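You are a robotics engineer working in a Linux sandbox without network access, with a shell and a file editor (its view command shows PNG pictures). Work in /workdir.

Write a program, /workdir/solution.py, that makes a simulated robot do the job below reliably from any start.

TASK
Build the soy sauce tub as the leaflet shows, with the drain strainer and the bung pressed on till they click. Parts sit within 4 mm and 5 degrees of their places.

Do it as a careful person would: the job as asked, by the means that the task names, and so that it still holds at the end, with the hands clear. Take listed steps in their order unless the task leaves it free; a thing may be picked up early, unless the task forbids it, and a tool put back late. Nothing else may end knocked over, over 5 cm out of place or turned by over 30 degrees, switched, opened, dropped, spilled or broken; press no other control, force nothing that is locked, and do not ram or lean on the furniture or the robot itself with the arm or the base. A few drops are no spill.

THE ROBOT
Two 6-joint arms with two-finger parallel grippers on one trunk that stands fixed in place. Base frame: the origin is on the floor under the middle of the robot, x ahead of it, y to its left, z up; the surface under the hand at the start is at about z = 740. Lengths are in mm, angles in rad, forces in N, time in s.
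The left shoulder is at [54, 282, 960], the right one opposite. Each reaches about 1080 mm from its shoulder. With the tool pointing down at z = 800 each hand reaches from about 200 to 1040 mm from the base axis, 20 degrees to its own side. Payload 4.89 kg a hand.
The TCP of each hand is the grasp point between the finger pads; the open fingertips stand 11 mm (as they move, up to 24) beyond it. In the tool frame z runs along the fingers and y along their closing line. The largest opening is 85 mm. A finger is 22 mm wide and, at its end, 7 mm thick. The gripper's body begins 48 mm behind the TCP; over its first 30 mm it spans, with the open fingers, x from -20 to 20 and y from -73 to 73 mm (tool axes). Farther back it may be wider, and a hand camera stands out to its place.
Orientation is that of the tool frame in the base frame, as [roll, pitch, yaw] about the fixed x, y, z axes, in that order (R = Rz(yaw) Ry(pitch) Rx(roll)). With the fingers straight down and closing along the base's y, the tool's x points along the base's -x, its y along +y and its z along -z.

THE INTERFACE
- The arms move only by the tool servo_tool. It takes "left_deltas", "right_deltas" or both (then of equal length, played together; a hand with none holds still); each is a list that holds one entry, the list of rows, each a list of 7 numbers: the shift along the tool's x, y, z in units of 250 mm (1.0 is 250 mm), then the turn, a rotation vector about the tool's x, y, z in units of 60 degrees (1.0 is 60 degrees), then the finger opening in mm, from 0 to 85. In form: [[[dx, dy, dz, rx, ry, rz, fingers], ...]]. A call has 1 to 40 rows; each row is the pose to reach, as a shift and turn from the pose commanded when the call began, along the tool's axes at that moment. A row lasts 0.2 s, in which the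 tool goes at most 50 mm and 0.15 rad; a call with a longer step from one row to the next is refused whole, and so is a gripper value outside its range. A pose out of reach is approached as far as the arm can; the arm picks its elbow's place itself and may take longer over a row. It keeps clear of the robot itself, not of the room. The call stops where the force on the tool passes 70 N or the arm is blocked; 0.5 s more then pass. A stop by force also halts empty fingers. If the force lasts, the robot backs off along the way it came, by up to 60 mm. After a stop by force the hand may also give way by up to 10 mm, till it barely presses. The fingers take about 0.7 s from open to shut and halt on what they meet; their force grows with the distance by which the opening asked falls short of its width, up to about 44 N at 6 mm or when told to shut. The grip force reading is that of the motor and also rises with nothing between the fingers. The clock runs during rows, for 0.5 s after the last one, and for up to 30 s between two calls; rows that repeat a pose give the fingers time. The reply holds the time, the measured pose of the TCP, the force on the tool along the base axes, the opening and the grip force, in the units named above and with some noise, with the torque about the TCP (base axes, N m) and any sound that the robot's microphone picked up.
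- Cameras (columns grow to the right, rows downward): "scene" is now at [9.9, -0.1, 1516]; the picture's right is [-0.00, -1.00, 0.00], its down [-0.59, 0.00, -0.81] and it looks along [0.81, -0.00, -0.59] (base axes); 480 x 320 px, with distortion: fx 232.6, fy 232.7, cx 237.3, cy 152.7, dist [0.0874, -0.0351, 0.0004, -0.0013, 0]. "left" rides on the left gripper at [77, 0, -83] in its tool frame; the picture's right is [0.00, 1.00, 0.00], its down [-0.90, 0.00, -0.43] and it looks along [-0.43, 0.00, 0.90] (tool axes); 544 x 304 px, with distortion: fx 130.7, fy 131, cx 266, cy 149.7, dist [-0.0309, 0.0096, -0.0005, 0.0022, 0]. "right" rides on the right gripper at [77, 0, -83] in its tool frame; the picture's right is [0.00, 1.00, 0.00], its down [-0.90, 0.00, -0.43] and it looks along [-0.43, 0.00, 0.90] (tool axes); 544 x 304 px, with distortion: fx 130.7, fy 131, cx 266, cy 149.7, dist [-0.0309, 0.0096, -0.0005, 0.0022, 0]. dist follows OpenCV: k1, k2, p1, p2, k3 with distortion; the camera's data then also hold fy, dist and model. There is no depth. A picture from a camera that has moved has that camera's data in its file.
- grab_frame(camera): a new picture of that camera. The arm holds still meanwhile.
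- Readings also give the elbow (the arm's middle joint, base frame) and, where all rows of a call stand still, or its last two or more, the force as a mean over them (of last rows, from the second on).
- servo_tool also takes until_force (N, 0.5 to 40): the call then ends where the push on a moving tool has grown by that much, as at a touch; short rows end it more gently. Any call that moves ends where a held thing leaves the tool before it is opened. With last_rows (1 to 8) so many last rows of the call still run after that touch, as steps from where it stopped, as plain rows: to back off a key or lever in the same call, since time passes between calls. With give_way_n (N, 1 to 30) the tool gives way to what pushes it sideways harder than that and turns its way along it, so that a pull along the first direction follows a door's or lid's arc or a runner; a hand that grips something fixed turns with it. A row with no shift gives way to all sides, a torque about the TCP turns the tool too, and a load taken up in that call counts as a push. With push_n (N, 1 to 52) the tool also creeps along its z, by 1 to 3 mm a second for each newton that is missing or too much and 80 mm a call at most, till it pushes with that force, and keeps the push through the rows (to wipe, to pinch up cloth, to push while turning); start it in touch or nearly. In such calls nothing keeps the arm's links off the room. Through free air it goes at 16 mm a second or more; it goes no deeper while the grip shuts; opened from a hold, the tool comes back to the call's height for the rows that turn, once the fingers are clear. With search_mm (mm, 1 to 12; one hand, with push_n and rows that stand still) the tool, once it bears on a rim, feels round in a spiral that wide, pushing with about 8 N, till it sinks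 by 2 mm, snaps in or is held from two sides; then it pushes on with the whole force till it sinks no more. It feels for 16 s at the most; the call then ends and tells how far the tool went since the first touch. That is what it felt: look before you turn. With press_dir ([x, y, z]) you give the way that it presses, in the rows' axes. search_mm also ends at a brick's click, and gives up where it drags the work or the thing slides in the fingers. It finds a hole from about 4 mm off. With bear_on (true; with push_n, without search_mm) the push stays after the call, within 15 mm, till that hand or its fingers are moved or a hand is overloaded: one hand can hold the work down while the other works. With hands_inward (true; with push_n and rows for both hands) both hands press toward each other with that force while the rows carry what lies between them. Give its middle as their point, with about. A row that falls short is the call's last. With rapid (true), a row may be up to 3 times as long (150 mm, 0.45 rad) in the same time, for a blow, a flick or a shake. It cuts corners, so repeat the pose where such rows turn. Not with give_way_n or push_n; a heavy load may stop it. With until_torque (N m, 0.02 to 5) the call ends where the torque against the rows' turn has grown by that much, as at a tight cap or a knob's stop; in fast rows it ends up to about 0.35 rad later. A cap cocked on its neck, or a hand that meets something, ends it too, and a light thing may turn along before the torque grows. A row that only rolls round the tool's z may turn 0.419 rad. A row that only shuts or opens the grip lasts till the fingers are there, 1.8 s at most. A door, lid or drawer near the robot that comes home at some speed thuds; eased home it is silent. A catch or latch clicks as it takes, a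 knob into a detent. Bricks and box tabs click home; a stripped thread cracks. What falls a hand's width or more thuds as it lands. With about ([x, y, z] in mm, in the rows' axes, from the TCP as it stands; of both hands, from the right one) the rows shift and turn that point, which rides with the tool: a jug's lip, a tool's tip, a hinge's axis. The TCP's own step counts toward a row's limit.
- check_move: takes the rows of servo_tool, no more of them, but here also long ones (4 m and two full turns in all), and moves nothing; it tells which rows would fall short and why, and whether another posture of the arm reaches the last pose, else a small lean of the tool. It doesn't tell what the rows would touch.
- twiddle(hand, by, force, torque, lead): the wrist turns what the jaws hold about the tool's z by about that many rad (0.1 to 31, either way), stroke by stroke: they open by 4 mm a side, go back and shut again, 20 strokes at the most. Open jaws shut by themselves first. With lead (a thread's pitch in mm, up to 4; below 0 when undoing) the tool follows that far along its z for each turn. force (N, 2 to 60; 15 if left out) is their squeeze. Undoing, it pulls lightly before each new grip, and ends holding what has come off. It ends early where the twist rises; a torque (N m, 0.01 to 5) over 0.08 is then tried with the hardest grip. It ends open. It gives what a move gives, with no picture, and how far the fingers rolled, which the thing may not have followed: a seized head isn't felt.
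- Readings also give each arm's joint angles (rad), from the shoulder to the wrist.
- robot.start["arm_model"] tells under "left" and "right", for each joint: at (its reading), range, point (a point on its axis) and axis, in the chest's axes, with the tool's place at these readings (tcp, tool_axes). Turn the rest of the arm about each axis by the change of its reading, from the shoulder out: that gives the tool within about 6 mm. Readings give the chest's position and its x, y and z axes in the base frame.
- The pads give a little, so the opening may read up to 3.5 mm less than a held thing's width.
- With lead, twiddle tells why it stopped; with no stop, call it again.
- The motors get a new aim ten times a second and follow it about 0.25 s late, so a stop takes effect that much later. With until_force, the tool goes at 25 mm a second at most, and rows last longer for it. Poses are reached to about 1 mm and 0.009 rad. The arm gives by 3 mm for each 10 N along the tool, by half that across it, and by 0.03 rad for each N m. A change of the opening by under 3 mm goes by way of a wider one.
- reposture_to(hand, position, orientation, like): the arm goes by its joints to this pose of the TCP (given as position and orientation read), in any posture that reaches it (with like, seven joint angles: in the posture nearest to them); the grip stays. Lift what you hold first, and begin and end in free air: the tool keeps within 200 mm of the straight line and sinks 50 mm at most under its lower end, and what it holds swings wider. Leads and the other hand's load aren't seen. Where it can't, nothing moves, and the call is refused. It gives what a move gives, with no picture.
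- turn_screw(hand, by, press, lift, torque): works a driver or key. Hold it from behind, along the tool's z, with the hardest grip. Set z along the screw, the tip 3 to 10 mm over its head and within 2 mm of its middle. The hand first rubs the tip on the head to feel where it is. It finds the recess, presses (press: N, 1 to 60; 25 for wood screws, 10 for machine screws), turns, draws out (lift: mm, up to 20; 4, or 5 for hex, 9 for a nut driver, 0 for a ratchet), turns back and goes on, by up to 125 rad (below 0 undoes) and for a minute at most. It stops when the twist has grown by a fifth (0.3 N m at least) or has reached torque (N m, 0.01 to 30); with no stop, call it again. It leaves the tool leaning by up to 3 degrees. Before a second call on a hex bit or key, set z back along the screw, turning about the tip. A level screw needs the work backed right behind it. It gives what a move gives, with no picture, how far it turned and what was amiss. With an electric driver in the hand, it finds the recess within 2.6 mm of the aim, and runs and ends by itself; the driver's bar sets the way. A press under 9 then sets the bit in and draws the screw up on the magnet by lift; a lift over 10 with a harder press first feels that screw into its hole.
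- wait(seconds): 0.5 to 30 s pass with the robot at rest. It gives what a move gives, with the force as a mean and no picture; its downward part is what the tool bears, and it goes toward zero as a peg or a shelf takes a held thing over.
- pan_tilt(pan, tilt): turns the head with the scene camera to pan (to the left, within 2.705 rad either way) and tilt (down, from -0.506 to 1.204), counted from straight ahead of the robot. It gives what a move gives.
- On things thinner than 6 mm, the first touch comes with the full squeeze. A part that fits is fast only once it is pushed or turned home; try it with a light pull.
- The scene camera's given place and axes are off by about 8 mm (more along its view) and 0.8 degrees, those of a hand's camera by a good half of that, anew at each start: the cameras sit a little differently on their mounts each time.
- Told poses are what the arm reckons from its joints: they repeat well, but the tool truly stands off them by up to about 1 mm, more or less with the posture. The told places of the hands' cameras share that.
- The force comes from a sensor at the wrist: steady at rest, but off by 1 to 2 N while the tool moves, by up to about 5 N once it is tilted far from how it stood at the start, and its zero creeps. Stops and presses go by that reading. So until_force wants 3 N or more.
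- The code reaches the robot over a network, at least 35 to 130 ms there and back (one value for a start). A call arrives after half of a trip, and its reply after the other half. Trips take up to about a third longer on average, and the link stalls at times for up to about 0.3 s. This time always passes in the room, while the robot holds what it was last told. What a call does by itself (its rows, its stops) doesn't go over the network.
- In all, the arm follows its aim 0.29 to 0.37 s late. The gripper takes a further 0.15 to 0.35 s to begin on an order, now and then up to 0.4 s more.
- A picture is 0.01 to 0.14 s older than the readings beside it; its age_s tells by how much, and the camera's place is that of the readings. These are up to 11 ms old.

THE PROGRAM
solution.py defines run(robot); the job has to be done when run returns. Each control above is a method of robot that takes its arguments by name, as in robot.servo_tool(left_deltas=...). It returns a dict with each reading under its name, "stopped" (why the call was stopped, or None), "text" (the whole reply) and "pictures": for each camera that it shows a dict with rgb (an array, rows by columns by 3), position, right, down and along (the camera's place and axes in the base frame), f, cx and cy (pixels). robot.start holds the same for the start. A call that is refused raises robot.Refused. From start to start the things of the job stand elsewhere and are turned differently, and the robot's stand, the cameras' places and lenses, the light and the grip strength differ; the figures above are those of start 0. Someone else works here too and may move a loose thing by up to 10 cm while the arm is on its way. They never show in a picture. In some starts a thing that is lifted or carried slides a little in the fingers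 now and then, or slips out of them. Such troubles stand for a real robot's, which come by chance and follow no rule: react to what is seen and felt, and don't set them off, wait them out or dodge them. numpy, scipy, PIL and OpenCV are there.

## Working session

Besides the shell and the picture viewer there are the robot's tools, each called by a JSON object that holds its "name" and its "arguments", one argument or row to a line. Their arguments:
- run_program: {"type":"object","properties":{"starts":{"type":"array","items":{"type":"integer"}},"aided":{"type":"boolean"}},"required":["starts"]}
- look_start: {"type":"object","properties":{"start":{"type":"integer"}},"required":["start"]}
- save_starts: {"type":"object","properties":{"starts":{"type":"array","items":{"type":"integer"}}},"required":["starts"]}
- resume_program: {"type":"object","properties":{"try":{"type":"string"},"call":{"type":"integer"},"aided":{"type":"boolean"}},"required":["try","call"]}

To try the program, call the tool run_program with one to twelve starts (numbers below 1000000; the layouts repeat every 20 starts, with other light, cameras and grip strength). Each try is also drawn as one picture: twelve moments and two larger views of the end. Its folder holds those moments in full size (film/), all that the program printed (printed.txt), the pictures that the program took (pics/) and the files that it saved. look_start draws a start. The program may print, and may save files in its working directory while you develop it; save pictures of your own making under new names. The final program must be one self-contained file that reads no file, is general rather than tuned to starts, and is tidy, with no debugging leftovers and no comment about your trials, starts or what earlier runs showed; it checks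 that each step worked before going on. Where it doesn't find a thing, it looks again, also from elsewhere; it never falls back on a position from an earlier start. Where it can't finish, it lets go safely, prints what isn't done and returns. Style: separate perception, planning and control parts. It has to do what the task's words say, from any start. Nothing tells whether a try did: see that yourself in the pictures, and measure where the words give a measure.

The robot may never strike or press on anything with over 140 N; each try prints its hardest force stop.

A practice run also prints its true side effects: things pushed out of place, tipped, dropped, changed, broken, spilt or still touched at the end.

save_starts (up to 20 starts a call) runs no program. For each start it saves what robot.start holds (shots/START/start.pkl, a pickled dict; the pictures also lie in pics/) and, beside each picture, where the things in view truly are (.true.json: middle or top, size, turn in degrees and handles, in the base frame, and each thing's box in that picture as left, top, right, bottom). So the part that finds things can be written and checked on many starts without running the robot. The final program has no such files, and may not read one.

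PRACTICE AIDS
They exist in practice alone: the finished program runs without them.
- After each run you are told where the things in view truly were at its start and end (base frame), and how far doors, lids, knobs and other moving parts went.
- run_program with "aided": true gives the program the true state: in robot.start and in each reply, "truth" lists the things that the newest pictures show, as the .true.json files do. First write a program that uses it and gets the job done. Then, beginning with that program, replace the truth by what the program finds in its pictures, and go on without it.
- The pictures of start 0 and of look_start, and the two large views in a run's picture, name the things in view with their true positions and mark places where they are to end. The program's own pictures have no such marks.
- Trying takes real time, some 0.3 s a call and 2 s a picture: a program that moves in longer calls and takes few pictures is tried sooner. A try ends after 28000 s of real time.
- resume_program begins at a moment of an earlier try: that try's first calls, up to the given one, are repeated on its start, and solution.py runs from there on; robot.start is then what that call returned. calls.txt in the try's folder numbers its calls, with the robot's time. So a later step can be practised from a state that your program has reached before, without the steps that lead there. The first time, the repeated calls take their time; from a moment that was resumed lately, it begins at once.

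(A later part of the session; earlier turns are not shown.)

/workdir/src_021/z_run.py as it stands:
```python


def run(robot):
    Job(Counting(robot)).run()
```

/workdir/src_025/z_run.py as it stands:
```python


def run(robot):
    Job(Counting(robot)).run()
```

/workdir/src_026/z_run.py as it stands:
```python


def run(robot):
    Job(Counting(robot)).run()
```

{"name": "run_program", "arguments": {
  "starts": [48,49,50,51,52,73,54,55,56,57]
}}

```text
start 48: the program ran to its end; ended at 700 s after 360 calls; force stops 0; side effects: none; picture: runs/027_start48/film.png
truly, at the start (base frame, mm): tub bottom middle [825.0, -35.0, 780.0], turned -94.0 degrees; stave middle [817.0, 350.0, 812.0], turned -88.0 degrees; stave middle [818.0, 302.0, 812.0], turned -88.0 degrees; stave middle [820.0, 254.0, 812.0], turned -88.0 degrees; stave middle [821.0, 206.0, 812.0], turned -88.0 degrees; stave middle [822.0, 158.0, 812.0], turned -88.0 degrees; stave middle [824.0, 110.0, 812.0], turned -88.0 degrees; stave middle [912.0, 353.0, 812.0], turned -88.0 degrees; stave middle [913.0, 305.0, 812.0], turned -88.0 degrees; stave middle [915.0, 257.0, 812.0], turned -88.0 degrees; stave middle [916.0, 209.0, 812.0], turned -88.0 degrees; stave middle [917.0, 161.0, 812.0], turned -88.0 degrees; stave middle [919.0, 113.0, 812.0], turned -88.0 degrees; broad hoop middle [871.0, -263.0, 763.0], turned -90.0 degrees; narrow hoop middle [701.0, -263.0, 758.0], turned -90.0 degrees; drip dish middle [741.0, 128.0, 757.0], turned -88.0 degrees
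truly, at the end (base frame, mm): tub bottom middle [825.0, -34.0, 780.0], turned -94.0 degrees; stave middle [824.0, -91.0, 860.0], turned 146.0 degrees; stave middle [802.0, -65.0, 860.0], turned 116.0 degrees; stave middle [795.0, -32.0, 860.0], turned 86.0 degrees; stave middle [806.0, 0.0, 860.0], turned 57.0 degrees; stave middle [832.0, 22.0, 860.0], turned 26.0 degrees; broad hoop middle [861.0, -38.0, 825.0], turned -35.0 degrees; narrow hoop middle [860.0, -37.0, 902.0], turned -71.0 degrees; drip dish middle [736.0, -28.0, 763.0], turned -92.0 degrees; wooden tap middle [766.0, -31.0, 783.0], turned -94.0 degrees; tap key middle [755.0, -30.0, 793.0], turned -94.0 degrees; tub lid middle [861.0, -36.0, 932.0], turned -94.0 degrees; bung middle [861.0, -36.0, 933.0], turned -74.0 degrees; hoop board middle [788.0, -325.0, 754.0], turned -90.0 degrees
The narrow hoop slipped out of the hand; looking again.
The tub is built.

start 49: the program ran to its end; ended at 793 s after 379 calls; force stops 0; side effects: none; picture: runs/027_start49/film.png
truly, at the start (base frame, mm): tub bottom middle [836.0, -68.0, 780.0], turned -89.0 degrees; stave middle [820.0, 355.0, 812.0], turned -90.0 degrees; stave middle [820.0, 307.0, 812.0], turned -90.0 degrees; stave middle [820.0, 259.0, 812.0], turned -90.0 degrees; stave middle [820.0, 211.0, 812.0], turned -90.0 degrees; stave middle [820.0, 163.0, 812.0], turned -90.0 degrees; stave middle [820.0, 115.0, 812.0], turned -90.0 degrees; stave middle [915.0, 355.0, 812.0], turned -90.0 degrees; stave middle [915.0, 307.0, 812.0], turned -90.0 degrees; stave middle [915.0, 259.0, 812.0], turned -90.0 degrees; stave middle [915.0, 211.0, 812.0], turned -90.0 degrees; stave middle [915.0, 163.0, 812.0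], turned -90.0 degrees; stave middle [915.0, 115.0, 812.0], turned -90.0 degrees; broad hoop middle [871.0, -263.0, 763.0], turned -90.0 degrees; narrow hoop middle [701.0, -263.0, 758.0], turned -90.0 degrees; drip dish middle [738.0, 135.0, 757.0], turned -90.0 degrees
truly, at the end (base frame, mm): tub bottom middle [836.0, -71.0, 780.0], turned -88.0 degrees; stave middle [841.0, -127.0, 860.0], turned 152.0 degrees; stave middle [816.0, -104.0, 860.0], turned 122.0 degrees; stave middle [806.0, -72.0, 860.0], turned 92.0 degrees; stave middle [814.0, -39.0, 860.0], turned 62.0 degrees; stave middle [869.0, -4.0, 860.0], turned 2.0 degrees; stave middle [837.0, -13.0, 860.0], turned 32.0 degrees; broad hoop middle [871.0, -70.0, 825.0], turned -58.0 degrees; narrow hoop middle [872.0, -69.0, 902.0], turned -74.0 degrees; drip dish middle [747.0, -74.0, 763.0], turned -86.0 degrees; wooden tap middle [777.0, -74.0, 783.0], turned -86.0 degrees; tap key middle [767.0, -75.0, 793.0], turned -88.0 degrees; tub lid middle [873.0, -70.0, 932.0], turned -88.0 degrees; bung middle [873.0, -70.0, 933.0], turned -103.0 degrees; hoop board middle [788.0, -325.0, 754.0], turned -90.0 degrees
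The stave slipped out of the hand; looking again.
The tub is built.

start 50: the program ran to its end; ended at 620 s after 328 calls; force stops 0; side effects: none; picture: runs/027_start50/film.png
truly, at the start (base frame, mm): tub bottom middle [835.0, -62.0, 780.0], turned -94.0 degrees; stave middle [820.0, 355.0, 812.0], turned -90.0 degrees; stave middle [820.0, 307.0, 812.0], turned -90.0 degrees; stave middle [820.0, 259.0, 812.0], turned -90.0 degrees; stave middle [820.0, 211.0, 812.0], turned -90.0 degrees; stave middle [820.0, 163.0, 812.0], turned -90.0 degrees; stave middle [820.0, 115.0, 812.0], turned -90.0 degrees; stave middle [915.0, 355.0, 812.0], turned -90.0 degrees; stave middle [915.0, 307.0, 812.0], turned -90.0 degrees; stave middle [915.0, 259.0, 812.0], turned -90.0 degrees; stave middle [915.0, 211.0, 812.0], turned -90.0 degrees; stave middle [915.0, 163.0, 812.0], turned -90.0 degrees; stave middle [915.0, 115.0, 812.0], turned -90.0 degrees; broad hoop middle [871.0, -263.0, 763.0], turned -90.0 degrees; narrow hoop middle [701.0, -263.0, 758.0], turned -90.0 degrees; drip dish middle [738.0, 135.0, 757.0], turned -90.0 degrees
truly, at the end (base frame, mm): tub bottom middle [835.0, -62.0, 780.0], turned -94.0 degrees; stave middle [834.0, -119.0, 860.0], turned 146.0 degrees; stave middle [812.0, -93.0, 860.0], turned 116.0 degrees; stave middle [806.0, -60.0, 860.0], turned 86.0 degrees; stave middle [817.0, -28.0, 860.0], turned 55.0 degrees; stave middle [843.0, -6.0, 860.0], turned 25.0 degrees; broad hoop middle [871.0, -65.0, 825.0], turned -35.0 degrees; narrow hoop middle [871.0, -64.0, 902.0], turned -79.0 degrees; drip dish middle [746.0, -55.0, 763.0], turned -94.0 degrees; wooden tap middle [778.0, -57.0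, 783.0], turned -95.0 degrees; tap key middle [767.0, -57.0, 793.0], turned -88.0 degrees; tub lid middle [871.0, -64.0, 932.0], turned -94.0 degrees; bung middle [871.0, -64.0, 933.0], turned -93.0 degrees; hoop board middle [788.0, -325.0, 754.0], turned -90.0 degrees
The tub is built.

start 51: the program ran to its end; ended at 947 s after 449 calls; force stops 0; side effects: none; picture: runs/027_start51/film.png
truly, at the start (base frame, mm): tub bottom middle [807.0, -30.0, 780.0], turned -92.0 degrees; stave middle [820.0, 355.0, 812.0], turned -90.0 degrees; stave middle [820.0, 307.0, 812.0], turned -90.0 degrees; stave middle [820.0, 259.0, 812.0], turned -90.0 degrees; stave middle [820.0, 211.0, 812.0], turned -90.0 degrees; stave middle [820.0, 163.0, 812.0], turned -90.0 degrees; stave middle [820.0, 115.0, 812.0], turned -90.0 degrees; stave middle [915.0, 355.0, 812.0], turned -90.0 degrees; stave middle [915.0, 307.0, 812.0], turned -90.0 degrees; stave middle [915.0, 259.0, 812.0], turned -90.0 degrees; stave middle [915.0, 211.0, 812.0], turned -90.0 degrees; stave middle [915.0, 163.0, 812.0], turned -90.0 degrees; stave middle [915.0, 115.0, 812.0], turned -90.0 degrees; broad hoop middle [871.0, -263.0, 763.0], turned -90.0 degrees; narrow hoop middle [701.0, -263.0, 758.0], turned -90.0 degrees; drip dish middle [738.0, 135.0, 757.0], turned -90.0 degrees
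truly, at the end (base frame, mm): tub bottom middle [806.0, -30.0, 780.0], turned -92.0 degrees; stave middle [807.0, -87.0, 860.0], turned 148.0 degrees; stave middle [784.0, -62.0, 860.0], turned 118.0 degrees; stave middle [787.0, 4.0, 860.0], turned 58.0 degrees; stave middle [777.0, -29.0, 860.0], turned 88.0 degrees; stave middle [812.0, 27.0, 860.0], turned 28.0 degrees; stave middle [845.0, 35.0, 860.0], turned -2.0 degrees; broad hoop middle [842.0, -31.0, 825.0], turned -62.0 degrees; narrow hoop middle [842.0, -31.0, 902.0], turned -77.0 degrees; drip dish middle [717.0, -26.0, 763.0], turned -92.0 degrees; wooden tap middle [750.0, -28.0, 783.0], turned -91.0 degrees; tap key middle [739.0, -27.0, 793.0], turned -92.0 degrees; tub lid middle [844.0, -30.0, 931.0], turned -92.0 degrees; bung middle [844.0, -30.0, 933.0], turned -97.0 degrees; hoop board middle [788.0, -325.0, 754.0], turned -90.0 degrees
The stave didn't go in and is put back; looking again.
The stave slipped out of the hand; looking again.
The stave slipped out of the hand; looking again.
The tub is built.

start 52: the program ran to its end; ended at 1238 s after 480 calls; force stops 0; side effects: none; picture: runs/027_start52/film.png
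truly, at the start (base frame, mm): tub bottom middle [790.0, -73.0, 780.0], turned -90.0 degrees; stave middle [820.0, 355.0, 812.0], turned -90.0 degrees; stave middle [820.0, 307.0, 812.0], turned -90.0 degrees; stave middle [820.0, 259.0, 812.0], turned -90.0 degrees; stave middle [820.0, 211.0, 812.0], turned -90.0 degrees; stave middle [820.0, 163.0, 812.0], turned -90.0 degrees; stave middle [820.0, 115.0, 812.0], turned -90.0 degrees; stave middle [915.0, 355.0, 812.0], turned -90.0 degrees; stave middle [915.0, 307.0, 812.0], turned -90.0 degrees; stave middle [915.0, 259.0, 812.0], turned -90.0 degrees; stave middle [915.0, 211.0, 812.0], turned -90.0 degrees; stave middle [915.0, 163.0, 812.0], turned -90.0 degrees; stave middle [915.0, 115.0, 812.0], turned -90.0 degrees; broad hoop middle [871.0, -263.0, 763.0], turned -90.0 degrees; narrow hoop middle [701.0, -263.0, 758.0], turned -90.0 degrees; drip dish middle [738.0, 135.0, 757.0], turned -90.0 degrees
truly, at the end (base frame, mm): tub bottom middle [792.0, -80.0, 780.0], turned -90.0 degrees; stave middle [768.0, 394.0, 755.0], turned -166.0 degrees; stave middle [868.0, 259.0, 758.0], turned -167.0 degrees; stave middle [822.0, 242.0, 812.0], turned -92.0 degrees; stave middle [820.0, 197.0, 812.0], turned -92.0 degrees; stave middle [818.0, 148.0, 812.0], turned -92.0 degrees; stave middle [816.0, 100.0, 812.0], turned -92.0 degrees; stave middle [996.0, -54.0, 748.0], turned -175.0 degrees; stave middle [791.0, 455.0, 748.0], turned -159.0 degrees; stave middle [916.0, 221.0, 812.0], turned -94.0 degrees; stave middle [922.0, 160.0, 814.0], turned -97.0 degrees; stave middle [908.0, 121.0, 814.0], turned -91.0 degrees; stave middle [907.0, 79.0, 814.0], turned -91.0 degrees; broad hoop middle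 [871.0, -263.0, 763.0], turned -90.0 degrees; narrow hoop middle [701.0, -263.0, 758.0], turned -90.0 degrees; drip dish middle [703.0, -80.0, 763.0], turned -90.0 degrees
The drain strainer didn't go in and is put back; looking again.
The stave didn't go in and is put back; looking again.
The stave doesn't sit on its place; looking again.
The stave didn't go in and is put back; looking again.
The stave is laid down for a better grip; looking again.
The stave didn't go in and is put back; looking again.
Stopped: too much went wrong. Not done: stave 1, stave 2, stave 3, stave 4, stave 5, stave 6, stave 7, stave 8, stave 9, stave 10, stave 11, stave 12, broad hoop, narrow hoop, lid, bung.

start 73: the program ran to its end; ended at 643 s after 333 calls; force stops 0; side effects: none; picture: runs/027_start73/film.png
truly, at the start (base frame, mm): tub bottom middle [834.0, -74.0, 780.0], turned -90.0 degrees; stave middle [820.0, 355.0, 812.0], turned -90.0 degrees; stave middle [820.0, 307.0, 812.0], turned -90.0 degrees; stave middle [820.0, 259.0, 812.0], turned -90.0 degrees; stave middle [820.0, 211.0, 812.0], turned -90.0 degrees; stave middle [820.0, 163.0, 812.0], turned -90.0 degrees; stave middle [820.0, 115.0, 812.0], turned -90.0 degrees; stave middle [915.0, 355.0, 812.0], turned -90.0 degrees; stave middle [915.0, 307.0, 812.0], turned -90.0 degrees; stave middle [915.0, 259.0, 812.0], turned -90.0 degrees; stave middle [915.0, 211.0, 812.0], turned -90.0 degrees; stave middle [915.0, 163.0, 812.0], turned -90.0 degrees; stave middle [915.0, 115.0, 812.0], turned -90.0 degrees; broad hoop middle [871.0, -263.0, 763.0], turned -90.0 degrees; narrow hoop middle [701.0, -263.0, 758.0], turned -90.0 degrees; drip dish middle [738.0, 135.0, 757.0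], turned -90.0 degrees
truly, at the end (base frame, mm): tub bottom middle [834.0, -73.0, 780.0], turned -90.0 degrees; stave middle [837.0, -130.0, 860.0], turned 150.0 degrees; stave middle [813.0, -106.0, 860.0], turned 119.0 degrees; stave middle [804.0, -73.0, 860.0], turned 90.0 degrees; stave middle [813.0, -41.0, 860.0], turned 60.0 degrees; stave middle [838.0, -16.0, 860.0], turned 30.0 degrees; broad hoop middle [870.0, -75.0, 825.0], turned -59.0 degrees; narrow hoop middle [870.0, -73.0, 902.0], turned -76.0 degrees; drip dish middle [745.0, -73.0, 763.0], turned -86.0 degrees; wooden tap middle [777.0, -74.0, 783.0], turned -89.0 degrees; tap key middle [766.0, -74.0, 793.0], turned -90.0 degrees; tub lid middle [870.0, -72.0, 932.0], turned -90.0 degrees; bung middle [871.0, -73.0, 933.0], turned -75.0 degrees; hoop board middle [788.0, -325.0, 754.0], turned -90.0 degrees
The tub is built.

start 54: the program ran to its end; ended at 732 s after 354 calls; force stops 0; side effects: none; picture: runs/027_start54/film.png
truly, at the start (base frame, mm): tub bottom middle [837.0, -65.0, 780.0], turned -93.0 degrees; stave middle [820.0, 355.0, 812.0], turned -90.0 degrees; stave middle [820.0, 307.0, 812.0], turned -90.0 degrees; stave middle [820.0, 259.0, 812.0], turned -90.0 degrees; stave middle [820.0, 211.0, 812.0], turned -90.0 degrees; stave middle [820.0, 163.0, 812.0], turned -90.0 degrees; stave middle [820.0, 115.0, 812.0], turned -90.0 degrees; stave middle [915.0, 355.0, 812.0], turned -90.0 degrees; stave middle [915.0, 307.0, 812.0], turned -90.0 degrees; stave middle [915.0, 259.0, 812.0], turned -90.0 degrees; stave middle [915.0, 211.0, 812.0], turned -90.0 degrees; stave middle [915.0, 163.0, 812.0], turned -90.0 degrees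; stave middle [915.0, 115.0, 812.0], turned -90.0 degrees; broad hoop middle [871.0, -263.0, 763.0], turned -90.0 degrees; narrow hoop middle [701.0, -263.0, 758.0], turned -90.0 degrees; drip dish middle [738.0, 135.0, 757.0], turned -90.0 degrees
truly, at the end (base frame, mm): tub bottom middle [838.0, -65.0, 780.0], turned -93.0 degrees; stave middle [838.0, -122.0, 860.0], turned 146.0 degrees; stave middle [815.0, -96.0, 860.0], turned 117.0 degrees; stave middle [808.0, -63.0, 860.0], turned 87.0 degrees; stave middle [818.0, -31.0, 860.0], turned 57.0 degrees; stave middle [844.0, -8.0, 860.0], turned 27.0 degrees; broad hoop middle [873.0, -66.0, 825.0], turned -49.0 degrees; narrow hoop middle [873.0, -68.0, 902.0], turned -78.0 degrees; drip dish middle [751.0, -60.0, 763.0], turned -93.0 degrees; wooden tap middle [781.0, -62.0, 783.0], turned -93.0 degrees; tap key middle [770.0, -61.0, 793.0], turned -93.0 degrees; tub lid middle [874.0, -66.0, 932.0], turned -93.0 degrees; bung middle [874.0, -66.0, 933.0], turned -75.0 degrees; hoop board middle [788.0, -325.0, 754.0], turned -90.0 degrees
The tub is built.

start 55: the program ran to its end; ended at 859 s after 420 calls; force stops 0; side effects: none; picture: runs/027_start55/film.png
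truly, at the start (base frame, mm): tub bottom middle [836.0, -71.0, 780.0], turned -92.0 degrees; stave middle [820.0, 355.0, 812.0], turned -90.0 degrees; stave middle [820.0, 307.0, 812.0], turned -90.0 degrees; stave middle [820.0, 259.0, 812.0], turned -90.0 degrees; stave middle [820.0, 211.0, 812.0], turned -90.0 degrees; stave middle [820.0, 163.0, 812.0], turned -90.0 degrees; stave middle [820.0, 115.0, 812.0], turned -90.0 degrees; stave middle [915.0, 355.0, 812.0], turned -90.0 degrees; stave middle [915.0, 307.0, 812.0], turned -90.0 degrees; stave middle [915.0, 259.0, 812.0], turned -90.0 degrees; stave middle [915.0, 211.0, 812.0], turned -90.0 degrees; stave middle [915.0, 163.0, 812.0], turned -90.0 degrees; stave middle [915.0, 115.0, 812.0], turned -90.0 degrees; broad hoop middle [871.0, -263.0, 763.0], turned -90.0 degrees; narrow hoop middle [701.0, -263.0, 758.0], turned -90.0 degrees; drip dish middle [738.0, 135.0, 757.0], turned -90.0 degrees
truly, at the end (base frame, mm): tub bottom middle [836.0, -71.0, 780.0], turned -92.0 degrees; stave middle [837.0, -127.0, 860.0], turned 148.0 degrees; stave middle [814.0, -103.0, 860.0], turned 118.0 degrees; stave middle [817.0, -37.0, 860.0], turned 58.0 degrees; stave middle [841.0, -14.0, 860.0], turned 28.0 degrees; stave middle [806.0, -69.0, 860.0], turned 88.0 degrees; stave middle [874.0, -6.0, 860.0], turned -2.0 degrees; broad hoop middle [873.0, -70.0, 825.0], turned -61.0 degrees; narrow hoop middle [872.0, -72.0, 902.0], turned -77.0 degrees; drip dish middle [747.0, -68.0, 763.0], turned -91.0 degrees; wooden tap middle [780.0, -69.0, 783.0], turned -93.0 degrees; tap key middle [768.0, -68.0, 793.0], turned -92.0 degrees; tub lid middle [872.0, -73.0, 932.0], turned -93.0 degrees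; bung middle [872.0, -73.0, 933.0], turned -48.0 degrees; hoop board middle [788.0, -325.0, 754.0], turned -90.0 degrees
The stave slipped out of the hand; looking again.
The stave is laid down for a better grip; looking again.
The tub is built.

start 56: the program ran to its end; ended at 706 s after 362 calls; force stops 0; side effects: none; picture: runs/027_start56/film.png
truly, at the start (base frame, mm): tub bottom middle [799.0, -43.0, 780.0], turned -80.0 degrees; stave middle [820.0, 355.0, 812.0], turned -90.0 degrees; stave middle [820.0, 307.0, 812.0], turned -90.0 degrees; stave middle [820.0, 259.0, 812.0], turned -90.0 degrees; stave middle [820.0, 211.0, 812.0], turned -90.0 degrees; stave middle [820.0, 163.0, 812.0], turned -90.0 degrees; stave middle [820.0, 115.0, 812.0], turned -90.0 degrees; stave middle [915.0, 355.0, 812.0], turned -90.0 degrees; stave middle [915.0, 307.0, 812.0], turned -90.0 degrees; stave middle [915.0, 259.0, 812.0], turned -90.0 degrees; stave middle [915.0, 211.0, 812.0], turned -90.0 degrees; stave middle [915.0, 163.0, 812.0], turned -90.0 degrees; stave middle [915.0, 115.0, 812.0], turned -90.0 degrees; broad hoop middle [871.0, -263.0, 763.0], turned -90.0 degrees; narrow hoop middle [701.0, -263.0, 758.0], turned -90.0 degrees; drip dish middle [738.0, 135.0, 757.0], turned -90.0 degrees
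truly, at the end (base frame, mm): tub bottom middle [799.0, -43.0, 780.0], turned -80.0 degrees; stave middle [812.0, -99.0, 860.0], turned 159.0 degrees; stave middle [770.0, -49.0, 860.0], turned 100.0 degrees; stave middle [784.0, -79.0, 860.0], turned 130.0 degrees; stave middle [791.0, 13.0, 860.0], turned 40.0 degrees; stave middle [772.0, -15.0, 860.0], turned 70.0 degrees; stave middle [822.0, 28.0, 860.0], turned 10.0 degrees; broad hoop middle [834.0, -37.0, 825.0], turned -64.0 degrees; narrow hoop middle [834.0, -38.0, 902.0], turned -80.0 degrees; drip dish middle [711.0, -59.0, 763.0], turned -78.0 degrees; wooden tap middle [743.0, -54.0, 783.0], turned -79.0 degrees; tap key middle [732.0, -56.0, 793.0], turned -79.0 degrees; tub lid middle [834.0, -37.0, 932.0], turned -81.0 degrees; bung middle [834.0, -37.0, 933.0], turned -63.0 degrees; hoop board middle [788.0, -325.0, 754.0], turned -90.0 degrees
The stave slipped out of the hand; looking again.
The tub is built.

start 57: the program ran to its end; ended at 675 s after 337 calls; force stops 0; side effects: none; picture: runs/027_start57/film.png
truly, at the start (base frame, mm): tub bottom middle [809.0, -34.0, 780.0], turned -87.0 degrees; stave middle [820.0, 355.0, 812.0], turned -90.0 degrees; stave middle [820.0, 307.0, 812.0], turned -90.0 degrees; stave middle [820.0, 259.0, 812.0], turned -90.0 degrees; stave middle [820.0, 211.0, 812.0], turned -90.0 degrees; stave middle [820.0, 163.0, 812.0], turned -90.0 degrees; stave middle [820.0, 115.0, 812.0], turned -90.0 degrees; stave middle [915.0, 355.0, 812.0], turned -90.0 degrees; stave middle [915.0, 307.0, 812.0], turned -90.0 degrees; stave middle [915.0, 259.0, 812.0], turned -90.0 degrees; stave middle [915.0, 211.0, 812.0],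 turned -90.0 degrees; stave middle [915.0, 163.0, 812.0], turned -90.0 degrees; stave middle [915.0, 115.0, 812.0], turned -90.0 degrees; broad hoop middle [871.0, -263.0, 763.0], turned -90.0 degrees; narrow hoop middle [701.0, -263.0, 758.0], turned -90.0 degrees; drip dish middle [738.0, 135.0, 757.0], turned -90.0 degrees
truly, at the end (base frame, mm): tub bottom middle [810.0, -34.0, 780.0], turned -87.0 degrees; stave middle [816.0, -90.0, 860.0], turned 153.0 degrees; stave middle [791.0, -68.0, 860.0], turned 123.0 degrees; stave middle [780.0, -36.0, 860.0], turned 94.0 degrees; stave middle [787.0, -3.0, 860.0], turned 64.0 degrees; stave middle [809.0, 23.0, 860.0], turned 35.0 degrees; stave middle [842.0, 34.0, 860.0], turned 3.0 degrees; broad hoop middle [847.0, -32.0, 825.0], turned -56.0 degrees; narrow hoop middle [845.0, -31.0, 902.0], turned -71.0 degrees; drip dish middle [721.0, -40.0, 763.0], turned -85.0 degrees; wooden tap middle [753.0, -38.0, 783.0], turned -87.0 degrees; tap key middle [742.0, -38.0, 793.0], turned -87.0 degrees; tub lid middle [847.0, -31.0, 932.0], turned -87.0 degrees; bung middle [846.0, -31.0, 933.0], turned -86.0 degrees; hoop board middle [788.0, -325.0, 754.0], turned -90.0 degrees
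The tub is built.
```

```bash
cd /workdir; cp -r src src_027; ls runs/027_start52 runs/027_start52/pics | head -30; ls runs/027_start52/pics | wc -l; cat runs/027_start52/pics/$(ls runs/027_start52/pics | grep json | sed -n 20p); awk '{printf "%s:%s%s ", $1,$2,($4=="grab_frame"?"G":"")}' runs/027_start52/calls.txt | cut -c1-2600
```

```text
runs/027_start52:
calls.txt
film
film.png
pics
printed.txt
solution.py

runs/027_start52/pics:
000_left.json
000_left.png
000_right.json
000_right.png
000_scene.json
000_scene.png
003_right.json
003_right.png
006_right.json
006_right.png
008_right.json
008_right.png
011_right.json
011_right.png
013_right.json
013_right.png
016_right.json
016_right.png
018_right.json
018_right.png
022_left.json
242
{"position": [771.2, -126.6, 937.5], "right": [-0.7064, 0.7079, 0.0003], "down": [0.6375, 0.636, 0.4347], "along": [0.3076, 0.3072, -0.9006], "f": 130.7, "cx": 266.0, "cy": 149.7, "fy": 131.0, "dist": [-0.0309, 0.0096, -0.0005, 0.0022, 0], "model": "radial", "age_s": 0.017}1:1.9 2:4.4 3:4.5G 4:6.5 5:6.6G 6:9.4 7:9.5G 8:12.9 9:13.0G 10:16.7 11:16.8G 12:20.0 13:20.1G 14:23.3 15:23.4G 16:27.2 17:30.0 18:30.1G 19:32.1 20:32.2G 21:34.3 22:34.3G 23:36.4 24:36.5G 25:38.9 26:39.0G 27:42.6 28:42.7G 29:46.0 30:46.0G 31:49.3 32:49.5G 33:71.9 34:75.1 35:75.2G 36:77.9 37:80.2 38:82.2 39:86.2 40:86.3G 41:87.8 42:90.2 43:91.8 44:93.3 45:94.9 46:111.9 47:113.5 48:115.1 49:116.7 50:118.3 51:120.1 52:120.2G 53:121.8 54:124.0 55:125.6 56:127.2 57:128.8 58:145.7 59:147.3 60:148.9 61:150.5 62:152.1 63:153.9 64:154.0G 65:155.7 66:157.7 67:159.3 68:160.9 69:162.5 70:165.1 71:166.9 72:168.4 73:170.1 74:171.6 75:173.4 76:173.5G 77:174.9 78:176.8 79:178.6 80:180.1 81:181.7 82:198.9 83:200.5 84:202.1 85:203.7 86:205.3 87:207.1 88:207.1G 89:211.2 90:211.3G 91:212.7 92:215.2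 93:216.8 94:218.5 95:221.1 96:224.8 97:224.8G 98:226.8 99:226.9G 100:229.1 101:229.2G 102:231.1 103:231.1G 104:233.2 105:233.2G 106:237.8 107:237.8G 108:240.6 109:242.3 110:244.3 111:248.2 112:248.3G 113:249.7 114:251.6 115:253.1 116:254.7 117:256.5 118:256.6G 119:260.5 120:263.7 121:263.8G 122:265.9 123:268.4 124:270.4 125:273.3 126:273.3G 127:275.0 128:276.5 129:277.8 130:279.6 131:281.1 132:281.2G 133:285.6 134:289.3 135:289.4G 136:291.8 137:293.4 138:295.4 139:299.8 140:299.9G 141:301.6 142:302.8 143:303.9 144:328.7 145:329.9 146:331.1 147:332.9 148:334.5 149:334.6G 150:337.4 151:337.5G 152:339.9 153:342.2 154:344.1 155:348.0 156:348.1G 157:349.5 158:351.0 159:352.3 160:358.9 161:360.2 162:361.8 163:363.4 164:363.4G 165:367.6 166:371.6 167:371.7G 168:374.9 169:376.6 170:378.6 171:384.3 172:384.4G 173:385.9 174:387.6 175:389.2 176:406.6 177:408.0 178:409.6 179:411.2 180:411.3G 181:412.8 182:414.4 183:416.1 184:433.4 185:434.9 186:436.5 187:438.1 188:438.2G 189:439.7 190:441.4 191:443.0 192:460.1 193:461.7 194:463.3 195:464.9 196:465.0G 197:466.6 198:468.3 199:469.9 200:487.3 201:488.8 202:490.4 203:492.0 204:492.1G 205:497.8 206:497.9G 207:499.5 208:501.5 209:502.8 210:504.6 211:506.5 212:509.1 213:513.6 214:517.5 215:517.6G 216:519.2 217:519.3G 218:521.3 219:521.4G 220:523.2 221:523.3G 222:525.3 223:525.4G 224:531.2 225:535.3 226:535.3G 227:538.5 228:540.3 229:542.3 230:548.2 231:548.3G 232:549.9 233:551.6 234:553.3 235:570.7 236:572.2 237:573.8 238:575.3 239:575.4G 240:576.9 241:578.5 242:580.1 243:597.5 244:599.0 245:600.7 246:602.3 247:602.4G 248:604.0 249:605.6 250:607.2 251:624.4 252:626.0 253:627.6 254:629.2 255:630.8 256:630.9G 257:632.4 258:634.2 259:635.9 260:637.6 261:654.6 262:656.1 263:657.8 264:659.5 265:661.1 266:663.1 267:663.2G 268:665.0 269:667.2 270:668.6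 271
```

View /workdir/runs/027_start52/film.png

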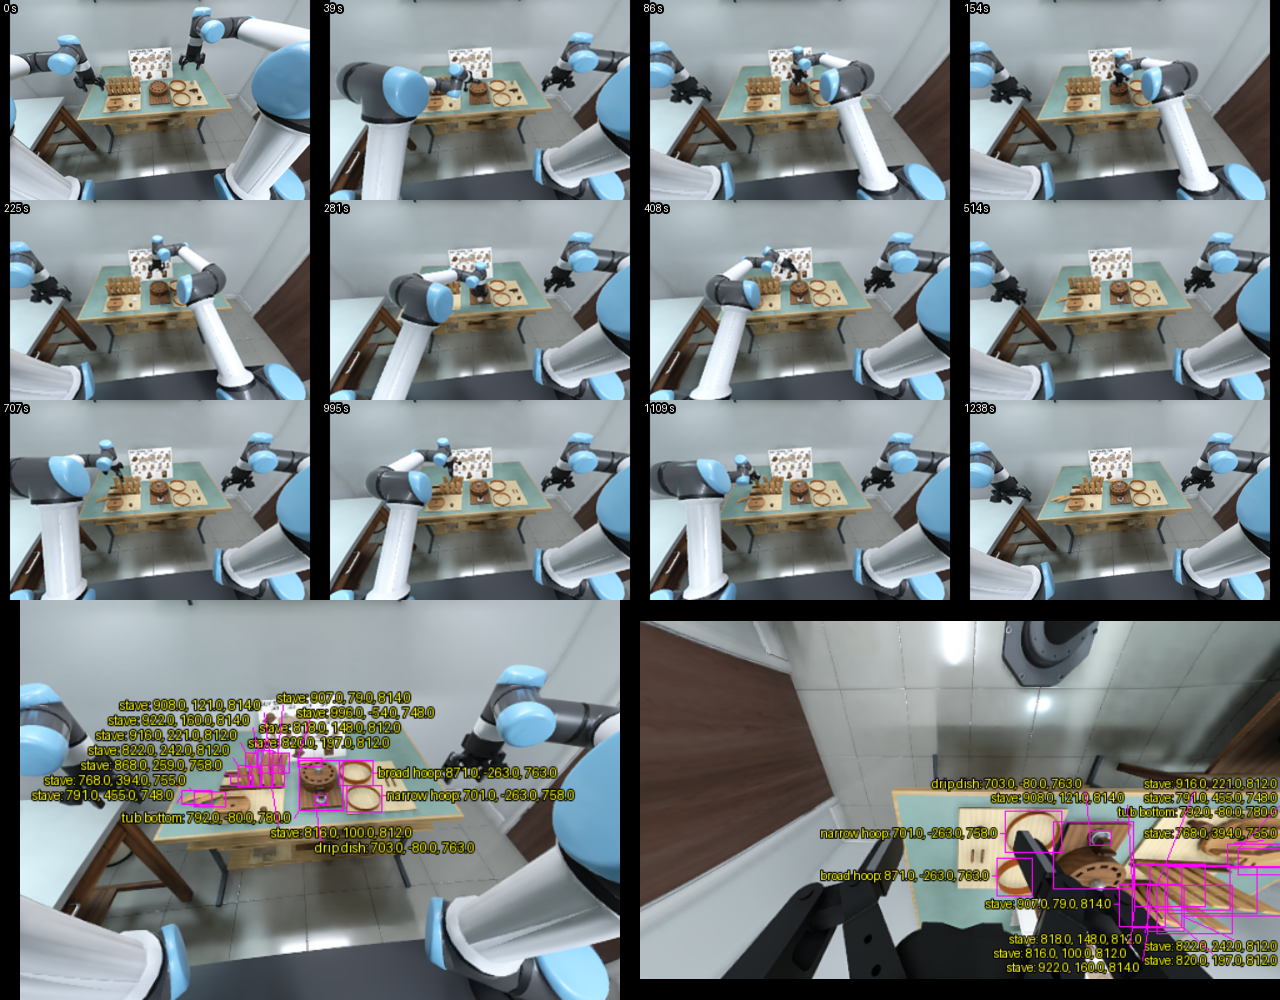

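```bash
cd /workdir && wc -l src/*.py && cat build.sh && cat lg.sh ev.sh
```

```text
   226 src/a_head.py
   257 src/b_kit.py
   691 src/c_see.py
   408 src/d_plan.py
    81 src/e_arm.py
   420 src/f_job.py
    97 src/y_dbg.py
     4 src/z_run.py
  2184 total
#!/bin/bash
cd /workdir; cat src/[a-y]_*.py ${1:-src/z_run.py} > solution.py; python -m py_compile solution.py && wc -l solution.py
#!/bin/bash
# lg.sh run from-pattern [lines]
grep -v "^found\|^front\|^checkpoint" /workdir/runs/$1/log.txt | sed -n "/${2:-== }/,\$p" | sed -E 's/ +/ /g; s/\[ /[/g; s/ \]/]/g' | cut -c1-${W:-330} | head -${3:-50}
#!/bin/bash
# ev.sh run : the events of a run's log
for d in /workdir/runs/$1*; do echo "-- $(basename $d): $(cat $d/printed.txt | head -c 150)"
awk '/^checkpoint/{cp=$2" "$4} /^== /{last=$0; n=n>0?n-1:0; if(n>0||/a groove|the table/)print "["cp"]",$0; next} /DROPPED|FAILED|PUT BACK|NO WAY|NO PLAN|MISSING|searched|^gone|^STOP.*(force|block)|before pick 0\.[0-3]/{if(last&&n==0)print "["cp"]",last; last=""; n=2; print "   ",$0}' $d/log.txt | sed -E 's/ +/ /g; s/\[ /[/g; s/ \]/]/g; s/ ?(heard: [a-z, ]*)?\|? ?stopped in.*//' | cut -c1-${W:-110}; done
```

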